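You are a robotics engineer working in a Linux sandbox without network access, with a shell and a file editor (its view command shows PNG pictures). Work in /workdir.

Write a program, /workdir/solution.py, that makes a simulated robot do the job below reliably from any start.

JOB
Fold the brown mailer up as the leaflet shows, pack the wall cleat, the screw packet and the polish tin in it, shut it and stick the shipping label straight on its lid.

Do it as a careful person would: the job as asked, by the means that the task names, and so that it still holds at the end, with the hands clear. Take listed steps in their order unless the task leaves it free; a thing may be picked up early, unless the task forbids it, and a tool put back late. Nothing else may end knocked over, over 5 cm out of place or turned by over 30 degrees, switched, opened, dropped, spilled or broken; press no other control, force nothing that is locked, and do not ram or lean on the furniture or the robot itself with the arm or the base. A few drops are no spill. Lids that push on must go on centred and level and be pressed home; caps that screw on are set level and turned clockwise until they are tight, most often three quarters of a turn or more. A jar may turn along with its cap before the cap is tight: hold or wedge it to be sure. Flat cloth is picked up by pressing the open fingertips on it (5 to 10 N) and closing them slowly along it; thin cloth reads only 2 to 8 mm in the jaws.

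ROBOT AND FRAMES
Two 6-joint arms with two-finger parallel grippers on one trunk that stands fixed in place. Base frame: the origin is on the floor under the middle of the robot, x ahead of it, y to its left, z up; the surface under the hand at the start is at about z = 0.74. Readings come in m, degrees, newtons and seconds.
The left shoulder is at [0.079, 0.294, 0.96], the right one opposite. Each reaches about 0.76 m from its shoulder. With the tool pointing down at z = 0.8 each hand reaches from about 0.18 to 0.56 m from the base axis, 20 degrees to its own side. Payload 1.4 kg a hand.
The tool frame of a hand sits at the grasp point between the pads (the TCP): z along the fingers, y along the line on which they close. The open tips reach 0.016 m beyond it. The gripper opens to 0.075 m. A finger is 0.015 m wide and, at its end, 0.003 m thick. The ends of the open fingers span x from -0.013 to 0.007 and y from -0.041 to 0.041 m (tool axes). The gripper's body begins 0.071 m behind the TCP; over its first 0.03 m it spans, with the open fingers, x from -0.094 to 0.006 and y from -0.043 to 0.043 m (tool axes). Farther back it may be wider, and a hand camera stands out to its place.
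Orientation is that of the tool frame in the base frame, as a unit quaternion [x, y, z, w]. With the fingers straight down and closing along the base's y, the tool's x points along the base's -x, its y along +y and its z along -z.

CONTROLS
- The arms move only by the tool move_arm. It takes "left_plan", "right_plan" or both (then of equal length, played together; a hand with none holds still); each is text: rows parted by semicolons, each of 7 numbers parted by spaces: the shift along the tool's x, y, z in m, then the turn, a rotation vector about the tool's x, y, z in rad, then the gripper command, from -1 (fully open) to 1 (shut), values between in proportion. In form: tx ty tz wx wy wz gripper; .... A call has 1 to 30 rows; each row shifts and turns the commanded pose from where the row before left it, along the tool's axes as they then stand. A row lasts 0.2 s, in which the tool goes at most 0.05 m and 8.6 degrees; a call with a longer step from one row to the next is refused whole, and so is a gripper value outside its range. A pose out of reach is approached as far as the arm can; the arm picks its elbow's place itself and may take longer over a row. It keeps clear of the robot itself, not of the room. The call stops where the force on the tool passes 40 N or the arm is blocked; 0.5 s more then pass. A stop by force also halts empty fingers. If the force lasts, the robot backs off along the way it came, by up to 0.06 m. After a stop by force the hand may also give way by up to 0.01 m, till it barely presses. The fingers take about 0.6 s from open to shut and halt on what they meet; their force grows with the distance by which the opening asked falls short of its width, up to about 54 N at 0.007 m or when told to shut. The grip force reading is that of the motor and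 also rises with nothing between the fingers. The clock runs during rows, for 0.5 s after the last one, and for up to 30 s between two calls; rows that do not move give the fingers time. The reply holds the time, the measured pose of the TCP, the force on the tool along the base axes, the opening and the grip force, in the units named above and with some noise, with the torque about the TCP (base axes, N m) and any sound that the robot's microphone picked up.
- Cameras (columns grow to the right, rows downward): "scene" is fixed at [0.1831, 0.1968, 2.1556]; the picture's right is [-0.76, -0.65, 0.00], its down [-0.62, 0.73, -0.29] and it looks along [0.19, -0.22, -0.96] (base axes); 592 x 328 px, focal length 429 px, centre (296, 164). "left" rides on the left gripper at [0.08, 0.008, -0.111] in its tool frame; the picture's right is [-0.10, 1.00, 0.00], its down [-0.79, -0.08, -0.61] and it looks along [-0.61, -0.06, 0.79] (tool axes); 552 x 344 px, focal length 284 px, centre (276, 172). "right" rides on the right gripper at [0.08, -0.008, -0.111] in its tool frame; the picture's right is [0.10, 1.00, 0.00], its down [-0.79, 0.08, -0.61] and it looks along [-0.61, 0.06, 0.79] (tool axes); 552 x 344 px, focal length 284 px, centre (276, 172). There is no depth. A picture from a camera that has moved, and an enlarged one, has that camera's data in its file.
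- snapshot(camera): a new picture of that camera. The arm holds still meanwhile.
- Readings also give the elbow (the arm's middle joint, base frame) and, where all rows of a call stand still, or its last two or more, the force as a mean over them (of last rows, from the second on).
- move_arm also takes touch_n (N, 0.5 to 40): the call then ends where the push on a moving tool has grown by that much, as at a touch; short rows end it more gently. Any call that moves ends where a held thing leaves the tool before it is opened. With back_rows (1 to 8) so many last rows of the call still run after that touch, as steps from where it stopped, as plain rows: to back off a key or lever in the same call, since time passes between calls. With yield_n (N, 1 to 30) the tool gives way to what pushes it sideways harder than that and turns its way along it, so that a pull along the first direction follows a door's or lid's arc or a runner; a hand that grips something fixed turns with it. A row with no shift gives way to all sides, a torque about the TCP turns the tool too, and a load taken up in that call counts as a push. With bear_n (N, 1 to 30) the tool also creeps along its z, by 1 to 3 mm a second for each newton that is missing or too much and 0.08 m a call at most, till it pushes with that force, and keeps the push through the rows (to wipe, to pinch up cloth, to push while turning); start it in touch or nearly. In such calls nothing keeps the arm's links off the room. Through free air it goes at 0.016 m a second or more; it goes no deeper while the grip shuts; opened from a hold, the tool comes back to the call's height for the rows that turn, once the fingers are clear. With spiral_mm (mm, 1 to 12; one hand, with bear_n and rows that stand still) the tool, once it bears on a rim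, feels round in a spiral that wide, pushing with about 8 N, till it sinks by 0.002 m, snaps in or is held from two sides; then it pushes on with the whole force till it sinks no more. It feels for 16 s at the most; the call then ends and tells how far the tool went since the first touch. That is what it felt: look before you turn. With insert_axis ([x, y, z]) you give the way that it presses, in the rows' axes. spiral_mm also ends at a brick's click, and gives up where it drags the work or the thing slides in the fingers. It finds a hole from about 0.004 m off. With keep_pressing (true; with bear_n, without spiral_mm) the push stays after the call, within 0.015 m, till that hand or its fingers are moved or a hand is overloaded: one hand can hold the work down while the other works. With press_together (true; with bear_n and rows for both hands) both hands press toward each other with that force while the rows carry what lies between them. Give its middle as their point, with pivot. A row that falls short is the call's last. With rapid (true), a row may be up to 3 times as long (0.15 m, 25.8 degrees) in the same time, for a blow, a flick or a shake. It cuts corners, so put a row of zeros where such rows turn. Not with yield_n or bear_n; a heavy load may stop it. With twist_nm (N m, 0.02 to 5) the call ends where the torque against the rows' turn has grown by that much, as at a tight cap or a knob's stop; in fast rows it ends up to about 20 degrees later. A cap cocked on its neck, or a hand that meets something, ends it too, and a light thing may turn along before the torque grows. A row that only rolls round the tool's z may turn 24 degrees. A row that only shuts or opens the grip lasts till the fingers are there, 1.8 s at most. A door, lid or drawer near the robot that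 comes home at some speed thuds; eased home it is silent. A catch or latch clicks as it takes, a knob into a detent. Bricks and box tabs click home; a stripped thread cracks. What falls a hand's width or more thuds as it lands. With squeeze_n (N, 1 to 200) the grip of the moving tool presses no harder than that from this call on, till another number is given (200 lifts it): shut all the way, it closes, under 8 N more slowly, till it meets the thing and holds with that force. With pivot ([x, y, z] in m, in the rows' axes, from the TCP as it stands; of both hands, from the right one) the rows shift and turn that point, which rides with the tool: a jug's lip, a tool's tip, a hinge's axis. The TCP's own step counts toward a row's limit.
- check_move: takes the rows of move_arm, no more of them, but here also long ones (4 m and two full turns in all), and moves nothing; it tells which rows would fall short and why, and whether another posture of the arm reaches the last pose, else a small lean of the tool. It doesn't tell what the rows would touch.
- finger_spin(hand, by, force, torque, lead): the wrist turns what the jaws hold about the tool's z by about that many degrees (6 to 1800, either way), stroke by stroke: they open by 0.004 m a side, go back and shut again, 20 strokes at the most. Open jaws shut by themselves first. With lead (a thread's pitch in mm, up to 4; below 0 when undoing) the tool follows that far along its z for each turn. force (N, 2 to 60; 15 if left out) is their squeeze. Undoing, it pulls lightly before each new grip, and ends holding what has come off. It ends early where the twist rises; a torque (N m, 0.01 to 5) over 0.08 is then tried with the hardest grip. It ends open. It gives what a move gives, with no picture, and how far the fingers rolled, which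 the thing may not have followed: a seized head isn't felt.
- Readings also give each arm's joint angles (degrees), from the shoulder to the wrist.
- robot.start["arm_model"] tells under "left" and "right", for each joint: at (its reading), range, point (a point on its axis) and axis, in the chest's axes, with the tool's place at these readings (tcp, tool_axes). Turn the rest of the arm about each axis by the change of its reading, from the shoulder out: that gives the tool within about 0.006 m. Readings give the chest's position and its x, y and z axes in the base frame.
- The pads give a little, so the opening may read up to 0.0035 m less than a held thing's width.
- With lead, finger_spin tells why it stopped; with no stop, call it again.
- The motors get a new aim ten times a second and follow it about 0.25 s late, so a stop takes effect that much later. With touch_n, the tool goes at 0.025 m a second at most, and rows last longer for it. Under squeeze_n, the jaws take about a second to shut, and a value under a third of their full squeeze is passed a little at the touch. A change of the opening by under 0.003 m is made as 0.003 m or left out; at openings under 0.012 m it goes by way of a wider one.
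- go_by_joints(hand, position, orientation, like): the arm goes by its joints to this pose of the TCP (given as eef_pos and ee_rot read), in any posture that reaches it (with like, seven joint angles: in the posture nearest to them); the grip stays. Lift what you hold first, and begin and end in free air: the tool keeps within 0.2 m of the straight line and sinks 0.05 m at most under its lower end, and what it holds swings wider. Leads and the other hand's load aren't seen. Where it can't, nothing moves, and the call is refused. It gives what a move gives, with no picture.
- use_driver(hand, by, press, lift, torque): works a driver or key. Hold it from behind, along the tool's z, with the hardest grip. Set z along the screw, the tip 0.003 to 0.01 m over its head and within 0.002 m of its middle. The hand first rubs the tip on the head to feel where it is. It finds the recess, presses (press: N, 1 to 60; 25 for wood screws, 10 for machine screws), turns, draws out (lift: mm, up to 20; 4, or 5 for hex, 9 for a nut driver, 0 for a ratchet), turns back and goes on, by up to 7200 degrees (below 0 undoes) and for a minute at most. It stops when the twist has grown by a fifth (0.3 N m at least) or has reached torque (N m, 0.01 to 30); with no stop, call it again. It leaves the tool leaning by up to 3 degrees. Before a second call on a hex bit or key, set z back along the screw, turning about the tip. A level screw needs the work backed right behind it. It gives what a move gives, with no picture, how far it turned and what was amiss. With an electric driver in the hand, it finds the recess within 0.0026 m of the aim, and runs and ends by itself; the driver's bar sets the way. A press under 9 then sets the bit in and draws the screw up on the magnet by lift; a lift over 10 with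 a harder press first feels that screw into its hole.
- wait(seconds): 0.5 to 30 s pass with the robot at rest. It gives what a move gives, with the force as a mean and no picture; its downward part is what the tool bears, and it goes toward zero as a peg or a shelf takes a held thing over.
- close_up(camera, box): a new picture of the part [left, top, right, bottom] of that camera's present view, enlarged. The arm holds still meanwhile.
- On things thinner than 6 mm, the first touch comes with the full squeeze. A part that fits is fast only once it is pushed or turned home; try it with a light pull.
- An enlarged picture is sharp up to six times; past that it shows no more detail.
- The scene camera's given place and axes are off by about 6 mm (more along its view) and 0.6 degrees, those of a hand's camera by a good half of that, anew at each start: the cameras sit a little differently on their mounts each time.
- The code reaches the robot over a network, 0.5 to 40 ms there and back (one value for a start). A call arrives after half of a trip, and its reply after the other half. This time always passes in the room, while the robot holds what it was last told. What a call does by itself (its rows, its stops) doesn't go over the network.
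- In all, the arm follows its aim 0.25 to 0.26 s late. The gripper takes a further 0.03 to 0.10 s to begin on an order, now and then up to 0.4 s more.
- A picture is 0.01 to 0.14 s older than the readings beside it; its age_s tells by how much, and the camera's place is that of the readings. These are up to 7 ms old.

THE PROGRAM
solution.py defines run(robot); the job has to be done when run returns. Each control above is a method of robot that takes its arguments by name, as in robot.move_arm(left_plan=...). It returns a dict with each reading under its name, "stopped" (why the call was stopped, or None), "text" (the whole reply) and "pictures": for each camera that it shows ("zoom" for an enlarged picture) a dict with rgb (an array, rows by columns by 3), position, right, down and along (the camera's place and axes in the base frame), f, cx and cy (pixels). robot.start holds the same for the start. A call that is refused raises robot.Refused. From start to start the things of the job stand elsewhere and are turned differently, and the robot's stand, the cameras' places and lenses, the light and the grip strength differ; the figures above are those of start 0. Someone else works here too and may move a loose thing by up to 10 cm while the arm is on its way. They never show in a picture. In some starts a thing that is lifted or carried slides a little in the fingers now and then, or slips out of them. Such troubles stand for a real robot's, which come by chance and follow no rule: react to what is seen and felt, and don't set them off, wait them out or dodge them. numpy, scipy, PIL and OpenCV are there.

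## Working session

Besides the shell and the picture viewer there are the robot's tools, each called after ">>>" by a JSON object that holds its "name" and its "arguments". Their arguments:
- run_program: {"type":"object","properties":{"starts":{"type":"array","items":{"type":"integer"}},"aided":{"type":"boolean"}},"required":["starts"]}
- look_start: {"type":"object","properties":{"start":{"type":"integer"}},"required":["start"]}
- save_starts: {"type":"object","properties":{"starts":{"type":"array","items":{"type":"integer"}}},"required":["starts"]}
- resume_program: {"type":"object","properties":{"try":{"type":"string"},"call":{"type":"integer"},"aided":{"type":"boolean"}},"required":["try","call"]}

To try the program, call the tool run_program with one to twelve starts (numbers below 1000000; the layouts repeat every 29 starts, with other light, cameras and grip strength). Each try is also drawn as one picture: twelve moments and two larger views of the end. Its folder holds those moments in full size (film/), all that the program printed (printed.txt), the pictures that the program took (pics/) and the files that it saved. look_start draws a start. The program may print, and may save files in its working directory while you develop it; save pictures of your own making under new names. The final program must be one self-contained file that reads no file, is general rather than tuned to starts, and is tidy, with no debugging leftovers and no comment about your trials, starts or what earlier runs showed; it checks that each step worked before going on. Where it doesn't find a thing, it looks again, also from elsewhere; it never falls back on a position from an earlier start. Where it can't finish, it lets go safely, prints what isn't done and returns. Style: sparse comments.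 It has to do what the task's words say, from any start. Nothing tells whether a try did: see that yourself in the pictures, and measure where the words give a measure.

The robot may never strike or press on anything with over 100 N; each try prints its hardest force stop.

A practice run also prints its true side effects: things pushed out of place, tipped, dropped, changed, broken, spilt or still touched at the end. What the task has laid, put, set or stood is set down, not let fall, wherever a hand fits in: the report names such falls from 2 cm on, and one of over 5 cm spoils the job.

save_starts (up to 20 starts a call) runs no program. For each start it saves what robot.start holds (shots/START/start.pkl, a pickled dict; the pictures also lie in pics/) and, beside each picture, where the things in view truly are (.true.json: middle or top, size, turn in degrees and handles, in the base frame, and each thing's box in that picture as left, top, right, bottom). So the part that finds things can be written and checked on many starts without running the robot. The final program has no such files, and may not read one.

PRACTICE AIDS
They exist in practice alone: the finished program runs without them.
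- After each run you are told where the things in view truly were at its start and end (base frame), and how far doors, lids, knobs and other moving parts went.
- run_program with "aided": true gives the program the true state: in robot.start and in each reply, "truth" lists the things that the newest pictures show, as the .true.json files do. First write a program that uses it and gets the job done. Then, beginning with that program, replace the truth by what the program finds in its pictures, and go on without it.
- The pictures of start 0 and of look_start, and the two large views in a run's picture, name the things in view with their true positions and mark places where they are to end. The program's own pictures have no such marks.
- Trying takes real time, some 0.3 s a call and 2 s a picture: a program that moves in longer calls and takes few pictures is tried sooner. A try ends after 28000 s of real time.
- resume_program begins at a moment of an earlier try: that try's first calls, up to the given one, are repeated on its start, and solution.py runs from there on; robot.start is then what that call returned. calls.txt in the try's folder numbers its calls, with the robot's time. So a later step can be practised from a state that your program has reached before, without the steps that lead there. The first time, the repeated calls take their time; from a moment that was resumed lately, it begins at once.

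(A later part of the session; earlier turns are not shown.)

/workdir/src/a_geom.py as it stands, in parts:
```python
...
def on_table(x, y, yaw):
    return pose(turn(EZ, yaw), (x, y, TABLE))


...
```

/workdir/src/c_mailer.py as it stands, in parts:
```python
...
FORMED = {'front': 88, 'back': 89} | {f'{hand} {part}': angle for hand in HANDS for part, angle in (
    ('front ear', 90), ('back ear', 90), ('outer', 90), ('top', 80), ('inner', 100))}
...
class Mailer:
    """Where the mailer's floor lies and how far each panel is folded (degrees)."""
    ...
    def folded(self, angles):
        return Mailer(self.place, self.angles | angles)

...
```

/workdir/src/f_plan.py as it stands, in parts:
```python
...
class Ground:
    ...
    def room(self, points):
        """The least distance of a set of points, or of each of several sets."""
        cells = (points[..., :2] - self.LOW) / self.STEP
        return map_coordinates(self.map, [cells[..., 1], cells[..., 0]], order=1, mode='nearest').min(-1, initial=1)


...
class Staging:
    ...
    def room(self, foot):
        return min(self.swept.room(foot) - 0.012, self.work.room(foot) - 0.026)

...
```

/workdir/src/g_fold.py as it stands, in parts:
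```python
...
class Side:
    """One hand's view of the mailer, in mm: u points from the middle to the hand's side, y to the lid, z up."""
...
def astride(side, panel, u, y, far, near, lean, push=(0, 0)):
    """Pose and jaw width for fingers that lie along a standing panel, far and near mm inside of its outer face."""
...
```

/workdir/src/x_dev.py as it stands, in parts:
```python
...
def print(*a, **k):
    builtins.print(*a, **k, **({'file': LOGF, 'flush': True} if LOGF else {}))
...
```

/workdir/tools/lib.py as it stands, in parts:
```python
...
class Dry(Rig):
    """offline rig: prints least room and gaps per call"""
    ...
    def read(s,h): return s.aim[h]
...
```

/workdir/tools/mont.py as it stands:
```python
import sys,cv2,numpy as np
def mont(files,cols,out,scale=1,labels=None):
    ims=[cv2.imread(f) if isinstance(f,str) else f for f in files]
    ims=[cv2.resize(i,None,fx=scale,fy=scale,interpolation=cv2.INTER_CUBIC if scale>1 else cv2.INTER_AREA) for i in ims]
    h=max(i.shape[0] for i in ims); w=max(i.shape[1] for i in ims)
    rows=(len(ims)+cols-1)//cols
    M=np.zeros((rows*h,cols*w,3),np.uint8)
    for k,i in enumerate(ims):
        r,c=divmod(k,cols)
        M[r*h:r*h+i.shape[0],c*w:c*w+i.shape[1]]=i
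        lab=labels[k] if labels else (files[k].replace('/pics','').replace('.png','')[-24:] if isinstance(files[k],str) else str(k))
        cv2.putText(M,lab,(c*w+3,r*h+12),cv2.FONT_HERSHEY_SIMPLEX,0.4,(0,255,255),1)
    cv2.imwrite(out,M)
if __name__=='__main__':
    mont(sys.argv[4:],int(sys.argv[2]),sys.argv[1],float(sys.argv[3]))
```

```bash
cd /workdir && cat src/f_calib.py src/f_plan.py src/x_dev.py src/x1.py tools/lib.py tools/show.sh
```

```text
# ---------------------------------------------------------------- getting one's bearings

def on_feeder(rig, spot, mailer):
    """Fits the label to the right hand's view of a spot; also the share of its edges that fit."""
    arm = rig.arm['right']
    yaw = np.degrees(np.arctan2(*(spot - arm.base)[1::-1]))
    poses = [tool(leaning(yaw + more, lean), spot, apply(arm.camera, (0, -0.07, 0.27)))
             for lean in (0, 10, -10, 20, 30) for more in (0, 30)]
    travel(rig, 'right', max(poses, key=lambda T: min(rig.ease('right', T, mailer), 40)), mailer, JAW)
    rig.pause(0.5)
    view, sd = rig.look('right'), vec(0.015, 0.015, 0.002, 0.008, 0.008, 0.15)
    label, share = max((fit_label([view], pose(turn(EZ, yaw), spot), sd, (20, 12, 6, 3, 2)) for yaw in range(-130, -49, 16)),
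                       key=lambda fit: fit[1])
    dbg_note('label', share, spot * 1000, label[:3, 3] * 1000, heading(label), label[:2, 2] * 1000, fresh().get('shipping label', {}).get('centre'))
    return pose(turn(EZ, heading(label)), view.on_level(view.project(label[:3, 3]), FEEDER_TOP)), share


def locate_label(rig, mailer):
    """Looks closely where the label was last seen, then where other views suggest that it is."""
    def spots():
        if rig.bench.label is not None:
            yield rig.bench.label[:3, 3]
        for aside in (vec(0, 0, 0), vec(0, 0.19, 0), vec(0.06, -0.06, 0)):
            for camera in ('scene', 'right'):
                travel(rig, 'right', shifted(parked('right'), aside), mailer, JAW)
                yield find_label(rig.look(camera), rig.bench)[:3, 3]

    for spot in spots():
        label, share = on_feeder(rig, spot, mailer)
        if 0.3 < share < 0.8 or share >= 0.8 and norm(label[:3, 3] - spot) > 0.02:
            label, share = on_feeder(rig, label[:3, 3], mailer)
        if share > 0.7:
            rig.bench.label = label
            return label
    raise Trouble('the label is not to be seen')


def survey(rig):
    """Finds the blank; returns it with the scene camera's pose relative to it, and that pose's information."""
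    for aside in (vec(0, 0, 0), vec(-0.05, 0.03, 0)):
        rig.move({hand: [shifted(parked(hand), aside * (1, SIDE[hand], 1))] for hand in HANDS}, rest=1)
        view = rig.look('scene')
        mailer, score = find_mailer(view, Mailer(on_table(0.45, 0, 0)), range(-180, 180, 3))
        close = rig.zoom(rim_points(mailer))
        close.T = fit_flat([view], mailer, (5, 3, 2))[0]
        T, info, count = fit_flat([close], mailer, (6, 3, 2, 2))
        dbg_note('survey', score, count)
        if score > 0.4 and count > 150:
            return mailer, inv(mailer.place) @ T, info
    raise Trouble('the flat mailer is not to be seen')


def weigh(info, play):
    """Whitening matrix for a pose measured with this information and some play."""
    covariance = np.linalg.inv(info + np.eye(6) * 1e-3) + np.diag(np.square(play))
    return np.linalg.cholesky(np.linalg.inv(covariance)).T


def sight_poses(hand, centre):
    s = SIDE[hand]
    for x, y, z, yaw, out, lean in ((0.00, 0.12, 0.15, 0, 0, 0), (0.00, 0.13, 0.07, -60, 0, -20),
                                    (0.06, 0.04, 0.10, -90, 25, 0), (-0.03, 0.02, 0.08, -40, 10, 25),
                                    (0.04, -0.03, 0.12, -45, 40, 0), (0.12, 0.10, 0.08, -10, 30, -20),
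                                    (0.02, 0.10, 0.09, 35, 10, 0), (0.00, 0.06, 0.17, -20, 15, 10)):
        R = turn(EZ, s * yaw) @ turn(EY, -out) @ turn(EX, s * lean) @ DOWN
        yield tool(R, (centre[0] + x, centre[1] + s * y, TABLE + z))


def sightings(rig, hand, mailer):
    """Looks at the blank from several postures: joint readings with the camera's pose, and where the fingertips show."""
    arm, shots, views = rig.arm[hand], [], []
    centre = np.clip(mailer.at(0, 60)[:2] - (0.05, 0), (0.33, -0.12), (0.38, 0.06))
    for target in sight_poses(hand, centre):
        if rig.ease(hand, target) < 20:
            continue
        rig.go(hand, target, rest=2)
        view = rig.look(hand)
        T, info, count = fit_flat([view], mailer, (30, 20, 12, 6, 3, 2))
        views.append(view)
        dbg_note('sight', hand, count)
        if count > 50:
            shots.append((arm.inverse(view.read)[0], inv(mailer.place) @ T, weigh(info, [1.2 * MM] * 3 + [0.005] * 3)))
    rig.go(hand, parked(hand))
    return shots, fingertips(views)


def calibrate(rig):
    """Fits joint offsets and camera mounts to pictures of the flat blank; returns it and whether all agrees."""
    mailer, scene, scene_info = survey(rig)
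    shots, tips = zip(*[sightings(rig, hand, mailer) for hand in HANDS])
    scene_weight = weigh(scene_info, [0.2 * MM] * 3 + [0.0002] * 3)
    each_arm = [0.006] * 3 + [0.04] * 3 + [0.002, 0.003, 0.0015] + [0.0035, 0.0035, 0.006] + [0.005] * 3
    spread = np.r_[each_arm, each_arm, [0.006, 0.006, 0.01] + [0.007] * 3, [0.05] * 3]

    def take(x):
        for arm, part in zip(rig.arm.values(), (x[:15], x[15:30])):
            arm.adjust(part[:6], part[6:9], part[9:])
        rig.scene.T = rig.scene.given @ nudge(x[30:36])
        return mailer.place @ nudge(vec(x[36], x[37], 0, 0, 0, x[38]))

    def misfit(x):
        place = take(x)
        r = [x / spread, scene_weight @ gap(place @ scene, rig.scene.T)]
        for arm, taken, spots in zip(rig.arm.values(), shots, tips):
            for q, seen, weight in taken:
                camera = shifted(arm.forward(q + arm.offset), arm.shift) @ arm.camera @ arm.mount
                r.append(weight @ gap(place @ seen, camera))
            d = apply(inv(arm.camera @ arm.mount), vec((5.5, -38.3, 15.5), (5.5, 38.3, 15.5)) * MM)
            r.append(((d[:, :2] / d[:, 2:] - spots) / 0.001).ravel())
        return np.concatenate(r)

    fit = least_squares(misfit, np.zeros(len(spread)), x_scale=spread, loss='soft_l1', f_scale=2)
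    place = take(fit.x)
    mailer = observe(rig, Mailer(place))
    dbg_note('calib', [len(s) for s in shots], np.sqrt(np.mean(fit.fun ** 2)).round(2), np.degrees(fit.x[:6]), np.degrees(fit.x[15:21]), fit.x[6:9] * 1000, fit.x[21:24] * 1000, fit.x[30:36] * 1000)
    return mailer, min(map(len, shots)) >= 4 and np.mean(fit.fun ** 2) < 2 and norm(gap(place, mailer.place)[:3]) < 4 * MM


# ---------------------------------------------------------------- laying out the work

PIVOT = vec(0, 60, 0) * MM  # the flat blank turns about this point in the least room
CARRY_LEANS = (0, 10, 20, 30)
LEANS = {'wall cleat': (8, 16, 24), 'screw packet': (0, 8, 16, 24), 'polish tin': (12, 18)}


class Ground:
    """A map of how far each place on the table is from some outlines."""

    STEP, LOW = 3 * MM, vec(0, -0.8)

    def __init__(self, outlines):
        free = np.ones((500, 340), np.uint8)
        for outline in outlines:
            cv2.fillPoly(free, [np.round((outline[:, :2] - self.LOW) / self.STEP).astype(np.int32)], 0)
        self.map = (cv2.distanceTransform(free, cv2.DIST_L2, 5) - cv2.distanceTransform(1 - free, cv2.DIST_L2, 5)) * self.STEP

    def room(self, points):
        """The least distance of a set of points, or of each of several sets."""
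        cells = (points[..., :2] - self.LOW) / self.STEP
        return map_coordinates(self.map, [cells[..., 1], cells[..., 0]], order=1, mode='nearest').min(-1, initial=1)


def footprint(name, place):
    corners = apply(place, item_outline(name))
    return np.concatenate([np.linspace(a, b, 1 + int(norm(b - a) / 0.012), endpoint=False)
                           for a, b in zip(corners, np.roll(corners, -1, 0))])


def others(bench, name):
    return [footprint(other, place) for other, place in bench.items.items() if other != name]


def lying(mailer):
    return [corners for corners in mailer.corners().values() if corners[:, 2].min() < TABLE + THICK]


class Stations:
    """Where the mailer lies for each stage of the job."""

    def __init__(self, bench):
        feeder = apply(bench.label, flat(np.vstack([FEEDER, rectangle(LABEL)])))[:, 1].max()
        x = max(0.378, bench.front + 0.05)
        y = min(max(0, feeder + 0.275), bench.left - 0.355)
        self.flat = on_table(min(0.352, bench.back - 0.345), y, -90)
        self.folding = on_table(x, y, -90)
        self.last_wall = on_table(x, max(y + 0.06, feeder + 0.375), -90)
        self.packing = on_table(x - 0.005, max(y - 0.04, feeder + 0.2, -0.11), -70)
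        self.shutting = on_table(0.378, max(0, feeder + 0.28), -90)


def blank_route(bench, start, goal):
    """Places along which the flat blank gets to its goal with the most room."""
    a, b = apply(start, PIVOT), apply(goal, PIVOT)
    shortest = wrap(heading(goal) - heading(start))
    best = (-np.inf, None)
    for angle, x, y, early in itertools.product({shortest, shortest - 360 * np.sign(shortest)}, (0, 0.03, 0.06),
                                                (0, -0.02, 0.02), (0, 0.5, 1)):
        if abs(angle) > 250:
            continue
        via = b + vec(x, y, 0)
        first = np.sign(angle) * min(abs(angle), 50) * early
        stages = [(a, 0), (via, first), (via, angle), (b, angle)]
        route = [start]
        for (p, u), (q, v) in zip(stages, stages[1:]):
            count = int(np.ceil(max(norm(q - p) / 0.02, abs(v - u) / 6)))
            route += [tool(turn(EZ, u + t * (v - u)) @ start[:3, :3], p + t * (q - p), PIVOT)
                      for t in np.linspace(0, 1, count + 1)[1:]]
        rims = [apply(place, RIM[::3]) for place in route[1:] or route]
        room = min(min(bench.clearance(rim, 0), rim[:, 0].min() - 0.11, bench.left + 0.01 - rim[:, 1].max()) for rim in rims)
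        score = 10 * min(room, 0.02) - 0.5 * np.vstack(rims)[:, 1].max() - 0.001 * len(route)
        if score > best[0]:
            best = (score, route)
    return best[1]


def grasp_room(rig, name, T, mailer, ground):
    """How much room the left hand has to come down round an item (mm)."""
    jaw = ITEMS[name][0] * MM + 0.02
    points = rig.arm['left'].spheres(T, jaw)[0]
    crowd = 20 + (ground.room(points[points[:, 2] < TABLE + THICK + 4 * MM]) - 4 * MM) / MM
    return min(rig.ease('left', T, mailer, jaw), rig.ease('left', shifted(T, EZ * 0.07), mailer), 4 * crowd - 60)


def best_grasp(rig, name, place, mailer, leans):
    """The roomiest pose in which the left hand takes an item, with its lean; or None."""
    ground = Ground(others(rig.bench, name) + lying(mailer))
    yaws = range(-105, 106, 15) if name == 'polish tin' else (heading(place) + 90, heading(place) - 90)
    options = [(tool(leaning(yaw, lean), place[:3, 3]), lean) for yaw in yaws for lean in leans]
    rooms = [min(grasp_room(rig, name, T, mailer, ground), 60) - 0.2 * lean for T, lean in options]
    return options[int(np.argmax(rooms))] if max(rooms) > 12 else None


def drag_path(rig, name, place, mailer):
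    """The shortest way along which an item can slide to where the hand can take it: shifts, or None."""
    bench, step, half = rig.bench, 0.01, 30
    shifts = grid((-half * step,) * 2, ((half + 0.5) * step,) * 2, step, 0)
    feet = footprint(name, place) + shifts[:, :, None]
    room = np.min([Ground(others(bench, name) + lying(mailer)).room(feet), bench.left - feet[..., 1].max(-1),
                   feet[..., 0].min(-1) - bench.front], 0)
    least = min(room[half, half] - 2 * MM, 0.01)
    queue, seen = [(0, [(half, half)])], set()
    while queue:
        cost, cells = heapq.heappop(queue)
        here = cells[-1]
        if here in seen:
            continue
        seen.add(here)
        shift = shifts[here]
        if norm(shift) > 0.03 and room[here] > 0.015 and here[0] % 2 == here[1] % 2 == 0 and all(
                best_grasp(rig, name, shifted(place, shift - unit(shift) * lag), mailer, CARRY_LEANS) for lag in (-0.005, 0.01)):
            return [shifts[cell] for cell in cells[:0:-2]][::-1]
        for move in itertools.product((-1, 0, 1), repeat=2):
            cell = (here[0] + move[0], here[1] + move[1])
            if cell not in seen and 0 <= min(cell) and max(cell) <= 2 * half and room[cell] > least:
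                heapq.heappush(queue, (cost + norm(move) * (1 + 200 * max(0.025 - room[cell], 0)), cells + [cell]))
    return None


class Staging:
    """Chooses how to get the items out of the blank's way, to places from where they can be packed."""

    def __init__(self, rig, mailer, box, route=(), stations=()):
        self.rig, self.mailer, self.box = rig, mailer, box
        self.swept, self.work = (Ground([corners for place in places for corners in lying(Mailer(place))])
                                 for places in (route, stations))

    def room(self, foot):
        return min(self.swept.room(foot) - 0.012, self.work.room(foot) - 0.026)

    def suits(self, name, place):
        return self.room(footprint(name, place)) > 0 and best_grasp(self.rig, name, place, self.box, LEANS[name])

    def spot(self, name, lean, before=np.inf):
        """The foremost free place along the table's left edge, or None."""
        bench = self.rig.bench
        ground, spots = Ground(others(bench, name) + lying(self.mailer)), []
        for x, y, yaw in itertools.product(np.arange(bench.front + 0.03, min(before, 0.62), 0.01),
                                           bench.left - np.arange(0.033, 0.3, 0.01), (0, -30, 30, -60)):
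            place = on_table(x, y, yaw + 90)
            foot = footprint(name, place)
            room = min(self.room(foot) - 0.005, ground.room(foot) - 0.014, bench.left - 0.005 - foot[:, 1].max(),
                       foot[:, 0].min() - bench.front - 0.003)
            if room > 0:
                spots.append((x - 0.5 * y + abs(yaw) / 1500 - 2 * min(room, 0.008), yaw, place))
        for _, yaw, place in sorted(spots, key=lambda spot: spot[0]):
            if (grasp_room(self.rig, name, tool(leaning(yaw, lean), place[:3, 3]), self.mailer, ground) > 20
                    and self.suits(name, place)):
                return place
        return None

    def next_move(self):
        """An item with its grasp and the place to carry it to, or with no grasp and the shifts to drag it by."""
        rig, items = self.rig, self.rig.bench.items
        names = sorted(items, key=lambda name: items[name][0, 3])
        amiss = [name for name in names if not self.suits(name, items[name])]
        grasps = {name: best_grasp(rig, name, items[name], self.mailer, CARRY_LEANS) for name in names}
        for name in sorted(names, key=lambda name: (name not in amiss, bool(grasps[name]))) * bool(amiss):
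            if grasps[name]:
                goal = self.spot(name, grasps[name][1], np.inf if name in amiss else items[name][0, 3] - 0.025)
            else:
                goal = drag_path(rig, name, items[name], self.mailer)
            if goal is not None:
                return name, grasps[name], goal
        return None

# ---- dev harness
import pickle, base64, traceback, builtins
np.set_printoptions(precision=1, suppress=True, linewidth=200)
LOGF = None; ROBOT = None
def print(*a, **k):
    builtins.print(*a, **k, **({'file': LOGF, 'flush': True} if LOGF else {}))
class Counter:
    def __init__(s, robot, n=0):
        global ROBOT, LOGF
        s._r = robot; s.n = n; s.start = robot.start; s.Refused = robot.Refused; s.truth = {}; s.views = []; ROBOT = s; LOGF = open('log.txt', 'w')
    def __getattr__(s, name):
        f = getattr(s._r, name)
        def g(**kw):
            s.n += 1
            r = f(**kw)
            for t in r.get('truth', []) or []:
                s.truth[t['name']] = t; t['call'] = s.n
            for l in r.get('text', '').split('\n'):
                if any(w in l for w in ('click', 'thud', 'heard', 'crack')): print('  [%d] HEARD %s' % (s.n, l))
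            if r.get('stopped'): print('  [%d] STOPPED %s' % (s.n, r['stopped']))
            return r
        return g
def plain(v):
    if isinstance(v, (Mailer, Stations, Bench)): return ('OBJ', type(v).__name__, vars(v))
    return v
def unplain(v):
    return mk(globals()[v[1]], v[2]) if isinstance(v, tuple) and len(v) == 3 and isinstance(v[0], str) and v[0] == 'OBJ' else v
def save(name, rig, **more):
    r = rig.robot
    st = dict(aim=rig.aim, grip=rig.grip, reply={k: v for k, v in rig.reply.items() if k not in ('pictures', 'arm_model')}, arm={h: vars(a) for h, a in rig.arm.items()},
              scene={k: v for k, v in vars(rig.scene).items() if k in ('camera', 'f', 'centre', 'given', 'T', 'size')})
    st['extra'] = {k: plain(v) for k, v in vars(rig).items() if k not in ('robot', 'aim', 'grip', 'reply', 'arm', 'scene')}
    pickle.dump((r.n, st, {k: plain(v) for k, v in more.items()}), open('ck_%s.pkl' % name, 'wb'))
    print('CK', name, r.n, 't', rig.reply['time_s'])
def restore(robot):
    n, st, more = pickle.loads(base64.b64decode(STATE))
    rig = mk(Rig, dict(aim=st['aim'], grip=st['grip'], reply=st['reply'], arm={h: mk(Arm, a) for h, a in st['arm'].items()}, scene=mk(View, st['scene']), **{k: unplain(v) for k, v in st['extra'].items()}))
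    rig.robot = Counter(robot, n) if robot else None
    for a in rig.arm.values(): vars(a).setdefault('shift', EZ * vars(a).get('lift', 0))
    for k, v in dict(laden=False, clicks=0, halted=set()).items(): vars(rig).setdefault(k, v)
    return rig, {k: unplain(v) for k, v in more.items()}
def mk(c, d):
    o = c.__new__(c); vars(o).update(d); return o
SHORT = lambda n: n.replace('brown mailer ', '').replace('left ', 'L').replace('right ', 'R').replace(' wall', '').replace('wall ', '').replace('lid wing', 'wing').replace(' flap', '').replace('back ear', 'be').replace('front ear', 'fe')
def fresh(k=1): return {n: t for n, t in ROBOT.truth.items() if t['call'] > ROBOT.n - k}
def truth_line(T):
    m = T.get('brown mailer')
    return '%s %s' % (m and '(%.0f %.0f %.0f %s)' % (m['centre'][0] * 1000, m['centre'][1] * 1000, m['yaw'], m['tilt']), ' '.join('%s=%.0f' % (SHORT(k), t['now']) for k, t in sorted(T.items()) if 'now' in t and abs(t['now']) > 2))
def tipat(rig, m, h, point=TIP):
    return apply(inv(m.place), apply(rig.where(h), point)) * 1000
def short(v):
    if isinstance(v, (float, np.floating)): return '%.2f' % v if abs(v) < 2 else '%.1f' % v
    if isinstance(v, tuple): return ' '.join(map(short, v))
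    return str(v)
def dbg_note(*a): print('[%d]' % ROBOT.n, *map(short, a))
def dbg_travel(hand, room):
    if room < 20: dbg_note('tight travel', hand, room)
def dbg_seen(rig, m, share, free):
    dbg_note('seen', m.place[:2, 3] * 1000, heading(m.place), share, *['%s=%.0f' % (SHORT(k), m.angles[k]) for k in free], '|', truth_line(fresh()))
def dbg_item(rig, name, place, fit):
    t = fresh(2).get(name)
    dbg_note(' ', name[-6:], fit, place is not None and (place[:2, 3] * 1000, round(heading(place))), '|', t and (vec(*t['centre']) * 1000, t['yaw']))
CAMS = ()
def dbg_label(rig, tag, frame):
    for c in CAMS: rig.look(c)
    t = fresh(len(CAMS)).get('shipping label')
    dbg_note(tag, apply(inv(frame), apply(rig.where('right'), TIP)) * 1000, rig.force('right'), rig.width('right') * 1000, t and (vec(*t['centre']) * 1000, t['yaw'], t['tilt']))
SHOW = None
def dbg(tag, side, cam=None):
    rig, h = side.rig, side.hand
    look = CAMS and (SHOW is None or tag.split()[0] in SHOW)
    if look:
        for c in CAMS: rig.look(h if c == 'hand' else c)
    dbg_note(' ', tag, h[0], tipat(rig, side.mailer, h) * (side.s, 1, 1), rig.force(h), 'w%.1f' % (rig.width(h) * 1000), truth_line(fresh(len(CAMS))) if look else '')
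def dbl(tag, side, other, extra=None):
    rig = side.rig
    for c in CAMS: rig.look('right' if c == 'hand' else c)
    dbg_note(' ', tag, tipat(rig, side.mailer, 'right'), tipat(rig, side.mailer, 'left'), *[side.mailer.place[:3, :3].T @ extra[h] * 1000 for h in HANDS[::-1] if extra], truth_line(fresh(len(CAMS))) if CAMS else '')
def dev_run(robot, last=99):
    if 'STATE' in globals():
        rig, st = restore(robot); first = st.pop('k'); job = mk(Job, dict(st, rig=rig))
    else:
        job, first = Job(Counter(robot)), 0
    for k, step in list(enumerate(STEPS))[first:last]:
        try: step(job)
        except Exception as e:
            print(traceback.format_exc()[-900:])
            builtins.print('FAILED', step.__name__, ROBOT.n, repr(e)[:200])
            for c in ('scene', 'left', 'right'): job.rig.look(c)
            print(truth_line(fresh(3)))
            return
        save(str(k + 1), job.rig, k=k + 1, **{n: v for n, v in vars(job).items() if n != 'rig'})
    builtins.print('DONE', ROBOT.n)
LOG=[]
_play=Rig.play
def _logged(self,tracks,**o):
    try: _play(self,tracks,**o)
    finally:
        LOG.append((self.robot.n,{h:self.aim[h].copy() for h in HANDS},{k:v for k,v in self.reply.items() if k not in('pictures','arm_model','truth')},o))
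        pickle.dump(LOG,open('log.pkl','wb'))
Rig.play=_logged
def run(robot):
    dev_run(robot)
import glob,pickle,json,sys,os
sys.path.insert(0,'/workdir/tools')
for _f in sorted(glob.glob('/workdir/src/[a-w]_*.py'))+['/workdir/src/x_dev.py']:
    exec(compile(open(_f).read(),_f,'exec'))
from mont import mont
def shot(n): return pickle.load(open('/workdir/shots/%d/start.pkl'%n,'rb'))
def truth(n): return {t['name']:t for t in json.load(open(sorted(glob.glob('/workdir/shots/%d/pics/*scene*.true.json'%n))[0]))['things']}
def loadck(f):
    global STATE
    STATE=base64.b64encode(open(f,'rb').read()); return restore(None)
def loadpic(f):
    j=json.load(open(f.replace('.png','.json'))); j['rgb']=cv2.imread(f)[...,::-1].copy(); return j

# ---- offline collision model
def _seg(a,b,n): return np.linspace(np.array(a,float),np.array(b,float),n)
def _finger():
    P=[]
    for z in list(np.arange(16,-20,-4.0))+list(np.arange(-20,-65,-7.0)):
        xm=np.interp(-z,[-16,-8,0,12,24,35,42,49,54,64],[-6,-12,-22,-34,-46,-58,-68,-82,-94,-94]); t=np.interp(-z,[-16,55],[2.5,20])
        for x in np.linspace(xm,6,max(2,int((6-xm)/10)+1)):
            P+= [(x,0,z),(x,t,z)]
    return np.array(P)
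FING=_finger()
BODY=np.array([(x,y,z) for x in np.linspace(-94,6,8) for y in np.linspace(-45,45,7) for z in (-64,-80,-95)]
  +[(-44+30*cosd(a),30*sind(a),z) for a in range(0,360,30) for z in (-105,-125,-145)]
  +[(80+a,b,-111+c) for a in (-15,15) for b in (-21,0,21) for c in (-15,15)]+[(x,y,-111) for x in range(-10,80,12) for y in (-6,6)],float)
def hand_pts(T,w,fingers=True):
    F=[FING*(1,s,1)+(0,s*w*500,0) for s in (-1,1)]
    if fingers=='only': return apply(T,np.vstack(F)*MM)
    if not fingers: F=[f[f[:,2]<-20] for f in F]
    return apply(T,np.vstack(F+[BODY])*MM)
def arm_balls(arm,T):
    q,_=arm.inverse(arm.to_read(T)); _,(s,e,p,w),R4=arm.chain(q)
    C=np.vstack([_seg(e,p,7),_seg(p,w,3),w+R4[:,2]*0.04,w+R4[:,2]*0.075,w-R4[:,2]*0.02]); return C,np.r_[[0.035]*7,[0.038]*3,0.033,0.033,0.03]
def poly_dist(o,p):
    a,b=o,np.roll(o,-1,0); d=b-a
    t=np.clip(((p[:,None]-a)*d).sum(-1)/(d*d).sum(-1),0,1)
    return np.linalg.norm(p[:,None]-a-t[...,None]*d,axis=-1).min(1)*~inside(o,p)
def panel_gaps(m,P,r=0,names=None):
    fr=m.frames(); out={}
    for n in names or NAMES:
        q=apply(inv(fr[n]),P); out[n]=float((np.hypot(poly_dist(PANELS[n][3],q[:,:2]),q[:,2]-CARD/2)-CARD/2-r).min())*1000
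    return out
def body_gap(P,r=0): return float((np.maximum(P[:,0]-0.162,P[:,2]-0.862)-r).min())*1000
def report(arm,T,w,m=None,skip=(),fingers=True):
    H=hand_pts(T,w,fingers); C,r=arm_balls(arm,T)
    o=dict(room=arm.room(arm.to_read(T)),table=min((hand_pts(T,w,False)[:,2]-TABLE).min(),(C[:,2]-r-TABLE).min())*1000,body=min(body_gap(H),body_gap(C[5:],r[5:])))
    if m is not None:
        names=[n for n in NAMES if n not in skip]
        g=panel_gaps(m,H,names=names or ["floor"]); g2=panel_gaps(m,C,r,names=names or ["floor"]); g={k:min(g[k],g2[k]) for k in g}
        k=min(g,key=g.get); o[k]=g[k]
    return o
def fmt(o): return ' '.join('%s=%.0f'%kv for kv in o.items())
def arms_gap(arms,Ts,ws):
    S=[]
    for h in HANDS:
        H=hand_pts(Ts[h],ws[h]); C,r=arm_balls(arms[h],Ts[h]); S.append((np.vstack([H,C]),np.r_[np.zeros(len(H)),r]))
    from scipy.spatial.distance import cdist
    return float((cdist(S[0][0],S[1][0])-S[0][1][:,None]-S[1][1]).min())*1000
def draw(m,hands,eye,at,arms=None,f=700,size=(460,360),label=''):
    """hands: list of (hand,T,w); eye, at in mailer mm"""
    eye,at=m.at(*eye),m.at(*at); z=unit(at-eye); x=unit(np.cross(z,EZ if abs(z[2])<0.99 else m.way(0,1))); C=inv(pose(np.c_[x,np.cross(z,x),z],eye))
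    im=np.full((size[1],size[0],3),(90,120,80),np.uint8); zb=np.full(im.shape[:2],0.0)
    U,V=np.meshgrid((np.arange(size[0])-size[0]/2)/f,(np.arange(size[1])-size[1]/2)/f)
    def face(P,col):
        q=apply(C,P); n=np.cross(q[1]-q[0],q[2]-q[0])
        for k in range(3,len(q)):
            if norm(n)<1e-9: n=np.cross(q[1]-q[0],q[k]-q[0])
        if norm(n)<1e-12 or q[:,2].min()<0.02: return
        n=unit(n); px=np.round((q[:,:2]/q[:,2:]*f+np.array(size)/2)*16).astype(np.int32)
        mk=np.zeros(im.shape[:2],np.uint8); cv2.fillPoly(mk,[px],1,shift=4); cv2.polylines(mk,[px],True,2,shift=4)
        iz=(n[0]*U+n[1]*V+n[2])/(n@q[0]+1e-12); iz=np.clip(iz,1/q[:,2].max(),1/q[:,2].min()); ok=(mk>0)&(iz>zb-1e-4); zb[ok]=iz[ok]
        im[ok]=np.array(col)*(0.6+0.4*abs(n@unit((0.3,-0.5,-0.8)))); im[ok&(mk==2)]=np.array(col)*0.45
    def prism(T,A,B,col):
        A,B=apply(T,np.array(A,float)),apply(T,np.array(B,float)); face(A,col); face(B,col)
        for i in range(len(A)): face(np.array([A[i-1],A[i],B[i]]),col); face(np.array([A[i-1],B[i],B[i-1]]),col)
    def box(T,lo,hi,col): prism(T,*[[vec(x,y,z)*MM for x,y in ((lo[0],lo[1]),(hi[0],lo[1]),(hi[0],hi[1]),(lo[0],hi[1]))] for z in (lo[2],hi[2])],col)
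    for n,T in m.frames().items():
        o=PANELS[n][3]
        for zz,col in ((0,(110,150,200)),(CARD,(130,190,235))): face(apply(T,np.c_[o,np.full(len(o),zz)]),col)
    for h,T,w in hands:
        col=(200,120,120) if h=='left' else (120,120,210)
        ol=[(6,16),(-6,16),(-22,0),(-58,-35),(-94,-54),(-94,-64),(6,-64)]
        for s in (-1,1): prism(T,[vec(x,s*w*500,z)*MM for x,z in ol],[vec(x,s*(w*500+2.5+(16-z)*17.5/71),z)*MM for x,z in ol],col)
        box(T,(-94,-45,-95),(6,45,-64),col); box(T,(-70,-26,-190),(-18,26,-95),col); box(T,(66,-14,-125),(94,14,-97),(60,60,60)); box(T,(-18,-4,-115),(66,4,-107),(60,60,60))
    cv2.putText(im,label,(3,size[1]-5),cv2.FONT_HERSHEY_SIMPLEX,0.4,(255,255,255),1)
    return im
ARMS={h:Arm(h,shot(16)) for h in HANDS}

class Dry(Rig):
    """offline rig: prints least room and gaps per call"""
    def __init__(s,m=None,skip=(),quiet=False):
        s.arm={h:Arm(h,shot(16)) for h in HANDS}; s.aim={h:parked(h) for h in HANDS}; s.grip=dict.fromkeys(HANDS,-1.0); s.m=m; s.skip=skip; s.n=0; s.worst={}; s.quiet=quiet; s.shots=[]; s.bench=None
    def read(s,h): return s.aim[h]
    def force(s,h): return vec(0,0,18)
    def width(s,h): return (1-s.grip[h])/2*JAW
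    def play(s,tracks,**o):
        W={}
        for k in range(max(map(len,tracks.values()))):
            ws={h:s.width(h) for h in HANDS}
            for h,t in tracks.items():
                s.aim[h]=t[k][0]; ws[h]=(1-t[k][1])/2*JAW
            r={}
            for h in tracks:
                r.update({h[0]+':'+a:b for a,b in report(s.arm[h],s.aim[h],ws[h],s.m,s.skip,fingers=False).items()})
            r['arms']=arms_gap(s.arm,s.aim,ws)
            for a,b in r.items(): W[a]=min(W.get(a,1e9),b); s.worst[a]=min(s.worst.get(a,1e9),b)
        s.n+=1; s.shots.append([(h,s.aim[h].copy(),s.width(h)) for h in HANDS])
        bad={a:b for a,b in W.items() if b<(8 if 'room' in a else 20)}
        if bad and not s.quiet: print(' ',s.n,fmt(bad))
def dbg(*a,**k): pass
def dbl(*a,**k): pass
Dry.pause=lambda s,t:None
Dry.where=lambda s,h:s.goal(h)
def layout(n):
    s=shot(n); t=truth(n); p=s['pictures']['scene']; b=Bench([View(p,balance(p['rgb']))])
    for k in [n]+[k for k in map(int,os.listdir('/workdir/shots')) if k%29==n%29]:
        l=truth(k).get('shipping label')
        if l: break
    b.label=pose(turn(EZ,l['yaw']),l['centre']); m=t['brown mailer']
    b.items={k:on_table(*t[k]['centre'][:2],t[k]['yaw']+90*(t[k]['size'][0]>t[k]['size'][1])) for k in ITEMS if k in t}
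    return b,Mailer(on_table(*m['centre'][:2],m['yaw'])),b.items
def dbg_note(*a,**k): pass
dbg_travel=dbg_seen=dbg_item=dbg_label=dbg_note
def overlay(v,m,col=(0,255,255)):
    im=np.ascontiguousarray(v.rgb.clip(0,255).astype(np.uint8)[...,::-1])
    for c in m.corners().values(): cv2.polylines(im,[np.round(v.project(c)*16).astype(np.int32)],True,col,1,cv2.LINE_AA,4)
    return im
def pics(run,kind='zoom'): return sorted(glob.glob(f'/workdir/runs/{run}/pics/*_{kind}.png'))
def sview(rig,f):
    v=View(loadpic(f),rig.gain['scene']); v.T=rig.scene.T; return v
#!/bin/bash
# show.sh run [grep pattern]
grep -v '^ *File\|^    \|\^^\|sight \|^Traceback' runs/$1*/log.txt | grep -E "${2:-.}" | cut -c1-${3:-210}
```

```bash
cd /workdir && cat src/d_vision.py src/d_wares.py; cat tools/build.py tools/sub.py; ls runs | tail -20
```

```text
# ---------------------------------------------------------------- seeing

MAT = vec(77, 90, 81)  # the colour to which the table's green mat is balanced


def greenness(rgb):
    return 1 - (rgb[..., 0] + rgb[..., 2] + 4) / (2 * rgb[..., 1] + 4)


def balance(rgb):
    """Channel gains that take out a camera's colour cast, or None where it sees too little of the mat."""
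    smooth = cv2.GaussianBlur(rgb.astype(np.float32), (0, 0), 2)
    mat = smooth[(greenness(smooth) > 0.08) & (smooth[..., 1] > 0.5 * np.median(smooth[..., 1]))]
    return MAT / np.median(mat, 0) if len(mat) > 4000 else None


class View:
    """A picture with its camera's pose T (columns: right, down, along)."""

    def __init__(self, picture, gain=None):
        self.rgb = picture['rgb'].astype(np.float32) * np.float32(1 if gain is None else gain)
        self.f, self.centre = picture['f'], vec(picture['cx'], picture['cy'])
        u, _, vt = np.linalg.svd(np.c_[picture['right'], picture['down'], picture['along']])
        self.given = pose(u @ vt, picture['position'])
        self.T = self.given
        self.size = vec(*self.rgb.shape[1::-1])
        smooth = cv2.GaussianBlur(self.rgb, (0, 0), 0.7)
        self.light = smooth.mean(2)
        self.warm = (smooth[..., 0] - smooth[..., 1]) / (self.light + 10)
        self.yellow = (smooth[..., 1] - smooth[..., 2]) / (self.light + 10)
        self.green = greenness(cv2.GaussianBlur(self.rgb, (0, 0), 1.2))

    def project(self, points, T=None):
        d = apply(inv(self.T if T is None else T), points)
        return self.centre + self.f * d[..., :2] / np.maximum(d[..., 2:], 1e-3)

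    def rays(self, pixels):
        d = (np.asarray(pixels, float) - self.centre) / self.f
        return np.concatenate([d, np.ones(d.shape[:-1] + (1,))], -1) @ self.T[:3, :3].T

    def on_level(self, pixels, z):
        d = self.rays(pixels)
        return self.T[:3, 3] + d * ((z - self.T[2, 3]) / d[..., 2:])

    def sample(self, image, pixels, outside=np.nan):
        return map_coordinates(image, [pixels[..., 1] - 0.5, pixels[..., 0] - 0.5], order=1, cval=outside)


def grid(low, high, step, z):
    x, y = np.meshgrid(np.arange(low[0], high[0], step), np.arange(low[1], high[1], step))
    return np.stack([x, y, np.full_like(x, z)], -1)


def stencil(outlines, yaw, step, half):
    shape = np.zeros((2 * half + 1,) * 2, np.uint8)
    for outline in outlines:
        corners = outline @ turn(EZ, yaw)[:2, :2].T / step + half
        cv2.fillPoly(shape, [np.round(corners * 16).astype(np.int32)], 1, shift=4)
    return shape.astype(np.float32)


def card_evidence(view, points):
    """1 where the picture shows card at these points, -1 where it shows the mat."""
    pixels = view.project(points)
    warm, yellow = view.sample(view.warm, pixels, 0), view.sample(view.yellow, pixels, 0)
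    return np.float32((warm > 0.08) & (warm < 0.32) & (yellow > 0.1)) - (warm < -0.08)


def shadows(view, mailer):
    """What each panel covers of the table for this camera, from the mailer's middle."""
    return {name: (view.on_level(view.project(corners), TABLE) - mailer.place[:3, 3])[:, :2]
            for name, corners in mailer.corners().items()}


def find_mailer(view, mailer, turns):
    """Best match of the mailer's shape, turned by one of these angles, to the card in view; and its score."""
    step, low, half = 4 * MM, vec(-0.3, -0.95), 100
    evidence = card_evidence(view, grid(low, (1.2, 0.85), step, TABLE))
    best = (None, -np.inf)
    for angle in turns:
        place = mailer.place @ pose(turn(EZ, angle))
        shape = stencil(shadows(view, Mailer(place, mailer.angles)).values(), 0, step, half)
        ring = cv2.dilate(shape, np.ones((9, 9), np.uint8)) - shape
        _, score, _, spot = cv2.minMaxLoc(cv2.matchTemplate(evidence, shape - ring, cv2.TM_CCORR))
        score /= shape.sum() + ring.sum()
        if score > best[1]:
            best = (Mailer(on_table(*(low + (vec(*spot) + half) * step), heading(place)), mailer.angles), score)
    return best


def fold_angle(view, mailer, name, angles):
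    """The angle of a panel that best explains where card is seen; of equally good ones, the nearest to the expected."""
    step, half = 2 * MM, 200
    evidence = card_evidence(view, grid((-half * step,) * 2, ((half + 0.5) * step,) * 2, step, 0) + mailer.place[:3, 3])
    evidence -= 0.4 * (evidence == 0)
    return max(angles, key=lambda angle: (stencil(shadows(view, mailer.folded({name: angle})).values(), 0, step, half)
                                          * evidence).sum() - 1.5 * abs(angle - mailer.angles[name]))


def rim_in_view(view, mailer, T):
    """The edge points that stand out against the background, and their outward normals."""
    frames = mailer.frames()
    stack = np.array([frames[name] for name in NAMES])[RIM_PANEL]
    points = np.einsum('nij,nj->ni', stack[:, :3, :3], RIM) + stack[:, :3, 3]
    out, up = np.einsum('nij,nj->ni', stack[:, :3, :3], RIM_OUT), stack[:, :3, 2]
    sight = T[:3, 3] - points
    lean = -np.sign((sight * out).sum(1) * (sight * up).sum(1))
    return points + up * (lean * CARD / 2)[:, None], out, up, frames


def edge_offsets(view, pixels, normals, span):
    """Along each normal, how far off the step from card colour to another lies, and its height."""
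    s = np.arange(-span - 2, span + 2.01, 0.5)
    line = pixels[:, None] + s[:, None] * normals[:, None]
    warm = view.sample(view.warm, line)
    lit = view.sample(view.light, line, 0) > 0.4 * np.percentile(view.light, 75)
    drop = np.nan_to_num(warm[:, :-4] - warm[:, 4:]) * (lit[:, :-4] & lit[:, 4:] & (warm[:, :-4] < 0.5))
    k, rows = np.clip(drop.argmax(1), 2, drop.shape[1] - 3), np.arange(len(pixels))
    near = np.stack([drop[rows, k + j] for j in range(-2, 3)], 1).clip(0) ** 2
    return s[2:-2][k] + 0.5 * (near @ np.arange(-2, 3)) / (near.sum(1) + 1e-9), drop[rows, k]


def fit_flat(views, mailer, spans, sd=(0.01, 0.05)):
    """Fits one camera's pose to the blank's outline: pose, its information matrix, points that fit."""
    T = start = views[0].T
    prior = np.diag(np.repeat(sd, 3) ** -2.0)
    flat = ~np.any([inside(panel[3], (RIM + 5 * MM * RIM_OUT)[:, :2]) for panel in PANELS.values()], 0)
    for span in spans:
        points, out, up, _ = rim_in_view(views[0], mailer, T)
        found = []
        for view in views:
            pixels = view.project(points, T)
            along = view.project(points + np.cross(up, out) * MM, T) - pixels
            normals = along[:, ::-1] * (1, -1) / (np.linalg.norm(along, axis=1)[:, None] + 1e-9)
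            normals *= np.sign(((view.project(points + out * MM, T) - pixels) * normals).sum(1))[:, None]
            offset, height = edge_offsets(view, pixels, normals, span)
            ok = flat & (height > 0.1)
            found.append((view, points[ok], normals[ok], ((pixels * normals).sum(1) + offset)[ok]))

        def misfit(T):
            return np.concatenate([(v.project(p, T) * n).sum(1) - aim for v, p, n, aim in found])

        for _ in range(4):
            r = misfit(T)
            J = np.stack([(misfit(T @ nudge(d)) - r) / 1e-5 for d in np.eye(6) * 1e-5], 1)
            w = 1 / (1 + (r / (0.15 * span)) ** 2) / (0.3 * span) ** 2
            info = J.T @ (J * w[:, None])
            T = T @ nudge(-np.linalg.solve(info + prior, J.T @ (w * r) + prior @ gap(start, T)))
    return T, info, int((np.abs(r) < 1).sum())


def fingertips(views):
    """Where a hand's camera sees the two open fingers' points, which stay dark in all of its views."""
    view, spots = views[0], []
    steady = np.percentile([view.light for view in views], 65, axis=0)
    for side in (-1, 1):
        point = vec(5, side * 38.3, 16) * MM
        pixel, behind = view.project(apply(view.hand, [point, point - EZ * 5 * MM + EY * side * MM]))
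        scale = view.f / 284
        patch = pixel + grid((-32 * scale,) * 2, (32 * scale,) * 2, 0.25 * scale, 0)[..., :2]
        light = view.sample(steady, patch, 255)
        dark = light < np.percentile(light, (2, 60)).mean()
        _, parts, stats, _ = cv2.connectedComponentsWithStats(np.uint8(dark))
        finger = patch[parts == 1 + stats[1:, cv2.CC_STAT_AREA].argmax()]
        depth = finger @ unit(pixel - behind)
        spots.append(finger[depth > depth.max() - 1.5 * scale].mean(0))
    return (np.array(spots) - view.centre) / view.f


def rim_points(mailer):
    frames = mailer.frames()
    stack = np.array([frames[name] for name in NAMES])[RIM_PANEL]
    return np.einsum('nij,nj->ni', stack[:, :3, :3], RIM) + stack[:, :3, 3]


def refit(views, mailer, free=(), spans=(20, 12, 6, 3, 2), sd=(0.01, 0.05, 15)):
    """Fits the mailer's place and the free panels' angles to its outline; also the share of it that fits."""
    spread = np.r_[sd[0], sd[0], sd[1], [sd[2]] * len(free)]

    def varied(x):
        return Mailer(mailer.place @ nudge(vec(x[0], x[1], 0, 0, 0, x[2])),
                      mailer.angles | {name: mailer.angles[name] + d for name, d in zip(free, x[3:])})

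    x = np.zeros(len(spread))
    for span in spans:
        guess, found, expected = varied(x), [], 0
        for view in views:
            points, out, up, frames = rim_in_view(view, guess, view.T)
            pixels = view.project(points)
            along = view.project(points + np.cross(up, out) * MM) - pixels
            normals = along[:, ::-1] * (1, -1) / (np.linalg.norm(along, axis=1)[:, None] + 1e-9)
            normals *= np.sign(((view.project(points + out * MM) - pixels) * normals).sum(1))[:, None]
            offset, height = edge_offsets(view, pixels, normals, span)
            eye = view.T[:3, 3]
            behind = view.on_level(pixels + normals * 4, TABLE - 5 * MM)
            ok = ~guess.hidden(eye, behind, frames)
            expected += ok.sum()
            ok &= height > 0.1
            found.append((view, ok, (points - rim_points(guess))[ok], normals[ok],
                          ((pixels * normals).sum(1) + offset)[ok]))

        def misfit(x):
            rim = rim_points(varied(x))
            return np.concatenate([(v.project(rim[ok] + d) * n).sum(1) - aim for v, ok, d, n, aim in found])

        for _ in range(3):
            r = misfit(x)
            J = np.stack([(misfit(x + d) - r) / 1e-3 for d in np.diag(spread) * 1e-3], 1)
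            w = 1 / (1 + (r / (0.15 * span)) ** 2) / (0.3 * span) ** 2
            x = x - spread * np.linalg.solve(J.T @ (J * w[:, None]) + np.eye(len(x)), J.T @ (w * r) + x / spread)
    return varied(x), (np.abs(r) < 1.2).sum() / (expected + 1)


ITEMS = {'wall cleat': (44, 130), 'screw packet': (48, 70), 'polish tin': (52, 52)}
THICK = 16 * MM


def item_outline(name):
    """Corners of an item's foot; x runs across its narrow side."""
    a, b = vec(*ITEMS[name]) * MM / 2
    if a == b:
        return np.array([(a * cosd(t), a * sind(t), 0) for t in range(0, 360, 15)])
    return vec((a, b, 0), (-a, b, 0), (-a, -b, 0), (a, -b, 0))


def item_mask(view, name):
    warm, yellow = view.warm, view.yellow
    mask = {'wall cleat': (warm > 0.27) & (yellow > 0.3 * warm) & (yellow < 0.85 * warm),
            'screw packet': yellow < -0.18,
            'polish tin': (warm > 0.35) & (yellow < 0.25 * warm)}[name].astype(np.uint8)
    kernel = np.ones((3, 3), np.uint8)
    return cv2.morphologyEx(cv2.morphologyEx(mask, cv2.MORPH_CLOSE, kernel), cv2.MORPH_OPEN, kernel)


def hull(points):
    return cv2.convexHull(np.float32(points))[:, 0]


def find_item(view, name, bench):
    """The pose of an item that lies flat on the table and how well its shape fits (0 to 1), or None."""
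    foot = item_outline(name)
    corners = np.vstack([foot, foot + EZ * THICK])
    area = cv2.contourArea(np.float32(foot[:, :2]))
    best = (None, 0)
    for contour in cv2.findContours(item_mask(view, name), cv2.RETR_EXTERNAL, cv2.CHAIN_APPROX_NONE)[0]:
        pixels = hull(contour[:, 0] + 0.5)
        if len(pixels) < 4 or view.rays(pixels)[:, 2].max() > -0.1:
            continue
        ground = np.float32(view.on_level(pixels, TABLE + THICK / 2)[:, :2])
        if not 0.6 < cv2.contourArea(ground) / area < 2.2:
            continue
        centre, (w, h), yaw = cv2.minAreaRect(ground)
        rim = np.concatenate([np.linspace(a, b, 1 + int(norm(b - a) / 2), endpoint=False)
                              for a, b in zip(pixels, np.roll(pixels, -1, 0))])

        def placed(x):
            return pose(turn(EZ, x[2]), (x[0] * MM, x[1] * MM, TABLE))

        def misfit(x):
            shape = hull(view.project(apply(placed(x), corners)))
            return [cv2.pointPolygonTest(shape, (float(u), float(v)), True) - 0.5 for u, v in rim]

        x = vec(centre[0] / MM, centre[1] / MM, yaw + 90 * (w > h))
        x += least_squares(lambda d: misfit(x + d - 100), np.full(3, 100.0), diff_step=1e-3, loss='soft_l1').x - 100
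        shape = hull(view.project(apply(placed(x), corners)))
        common = cv2.intersectConvexConvex(shape, pixels)[0]
        overlap = common / (cv2.contourArea(shape) + cv2.contourArea(pixels) - common)
        if overlap > best[1] and bench.holds(placed(x)):
            best = (placed(x), overlap)
    return best
import sys,glob,base64,os
os.chdir('/workdir')
src=''.join(open(f).read() for f in sorted(glob.glob('src/[a-w]_*.py')))+open('src/x_dev.py').read()
if len(sys.argv)>2:
    b=open(sys.argv[2],'rb').read(); src+='STATE=%r\n'%base64.b64encode(b).decode()
    import pickletools
    for op,arg,_ in pickletools.genops(b):
        if op.name.startswith('BININT'): print('resume call',arg); break
src+=open(sys.argv[1]).read()
compile(src,'solution.py','exec'); open('solution.py','w').write(src)
def sub(p,*pairs):
    p='/workdir/src/'+p; s=open(p).read()
    for a,b in pairs:
        assert s.count(a)==1,(p,a,s.count(a)); s=s.replace(a,b)
    open(p,'w').write(s)
def between(p,a,b,new):
    p='/workdir/src/'+p; s=open(p).read(); i=s.index(a); j=s.index(b,i) if b else len(s)
    open(p,'w').write(s[:i]+new+s[j:])
080_start2
080_start3
081_start10
081_start11
081_start12
081_start14
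081_start17
081_start20
081_start22
081_start25
081_start4
081_start7
081_start8
081_start9
082_start14
082_start17
082_start20
082_start23
082_start8
082_start9
```

```bash
cd /workdir && cat > /tmp/t1.py <<'EOF'
exec(open('tools/lib.py').read())
for x in (0.365,0.378,0.394):
  for y in (0,0.04):
    m=Mailer(on_table(x,y,-90),FORMED|{'left wing':93,'right wing':93})
    out=[]
    for lid in (-6,0,6):
        r=[]
        for u,yy in ((55,342),(115,300),(115,290),(60,290),(12,287)):
            b=Side(Dry(),m.folded({'lid':lid}),'right') if 0 else Side(D:=globals().setdefault('D0',Dry()),m.folded({'lid':lid}),'right')
            T,w=astride(b,'tuck',u,yy,24,-21,35)
            r.append('%4.0f'%D.arm['right'].room(T))
        out.append(' '.join(r))
    print(x,y,' | '.join(out))
EOF
python3 /tmp/t1.py; tools/show.sh 080_start0 'down|edge|STOP|seen|Looking' | tail -30
```

```text
0.365 0  -15    5    8   10   11 |    9   17   20   23   25 |   22   28   30   34   35
0.365 0.04  -11    7   10   10    5 |    9   20   22   24   21 |   23   31   33   35   30
0.378 0  -14    1    5    6    6 |    6   15   18   21   22 |   20   27   29   32   32
0.378 0.04  -11    3    6    5   -5 |    5   18   20   21   17 |   21   29   31   33   28
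0.394 0  -14   -4   -0   -0   -5 |    1   13   15   18   18 |   18   25   27   30   29
0.394 0.04  -10   -5    0   -6   -5 |   -7   14   17   18   11 |   18   27   29   29   24
[44] seen [418.  -70.2] -73.2 0.82 | (421 -71 -73 0) 
[48] seen [417.9 -70.2] -73.2 0.83 | (421 -71 -73 0) 
[64] seen [417.9 -70.3] -73.2 0.81 | (421 -71 -73 0) 
[79] seen [417.9 -70.3] -73.2 0.81 | (421 -71 -73 0) 
[94] seen [391.9 -34.5] -71.8 0.78 | (395 -35 -72 0) 
[108] seen [385.2 -27.5] -71.3 0.81 | (388 -28 -71 0) 
[123] seen [380.1 -22.6] -71.4 0.81 | (383 -23 -72 0) 
[137] seen [378.4 -21.6] -71.4 0.81 | (381 -22 -72 0) 
[152] seen [379.1 -21.4] -71.6 0.79 | (382 -22 -72 0) 
[166] seen [383.4 -21.9] -72.4 0.80 | (387 -22 -73 0) 
[180] seen [381.5 -21.4] -72.1 0.80 | (385 -22 -72 0) 
[196] seen [380.5 -21.3] -72.0 0.81 | (383 -22 -72 0) 
[212] seen [379.1 -20.9] -72.0 0.82 | (382 -21 -72 0) 
[227] seen [379.1 -20.5] -72.0 0.81 | (382 -21 -72 0) 
[241] seen [379.2 -20.7] -72.1 0.80 | (382 -21 -72 0) 
[256] seen [379.1 -20.6] -72.1 0.81 | (382 -21 -72 0) 
[270] seen [379.2 -21.2] -72.1 0.81 | (382 -21 -72 0) 
[284] seen [379.1 -21.2] -72.1 0.81 | (382 -21 -72 0) 
[298] seen [379.1 -21.2] -72.1 0.81 | (382 -21 -72 0) 
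[313] seen [379.1 -21.2] -72.1 0.82 | (382 -21 -72 0) 
[330] seen [379.1 -21.2] -72.1 0.80 | (382 -21 -72 0) 
[345] seen [379.1 -21.2] -72.1 0.81 | (382 -21 -72 0) 
[360] seen [379.1 -21.1] -72.1 0.80 | (382 -21 -72 0) 
[375] seen [379.2 -21.3] -72.0 0.78 | (382 -21 -72 0) 
[389] seen [379.  -21.3] -72.0 0.84 | (382 -22 -72 0) 
```

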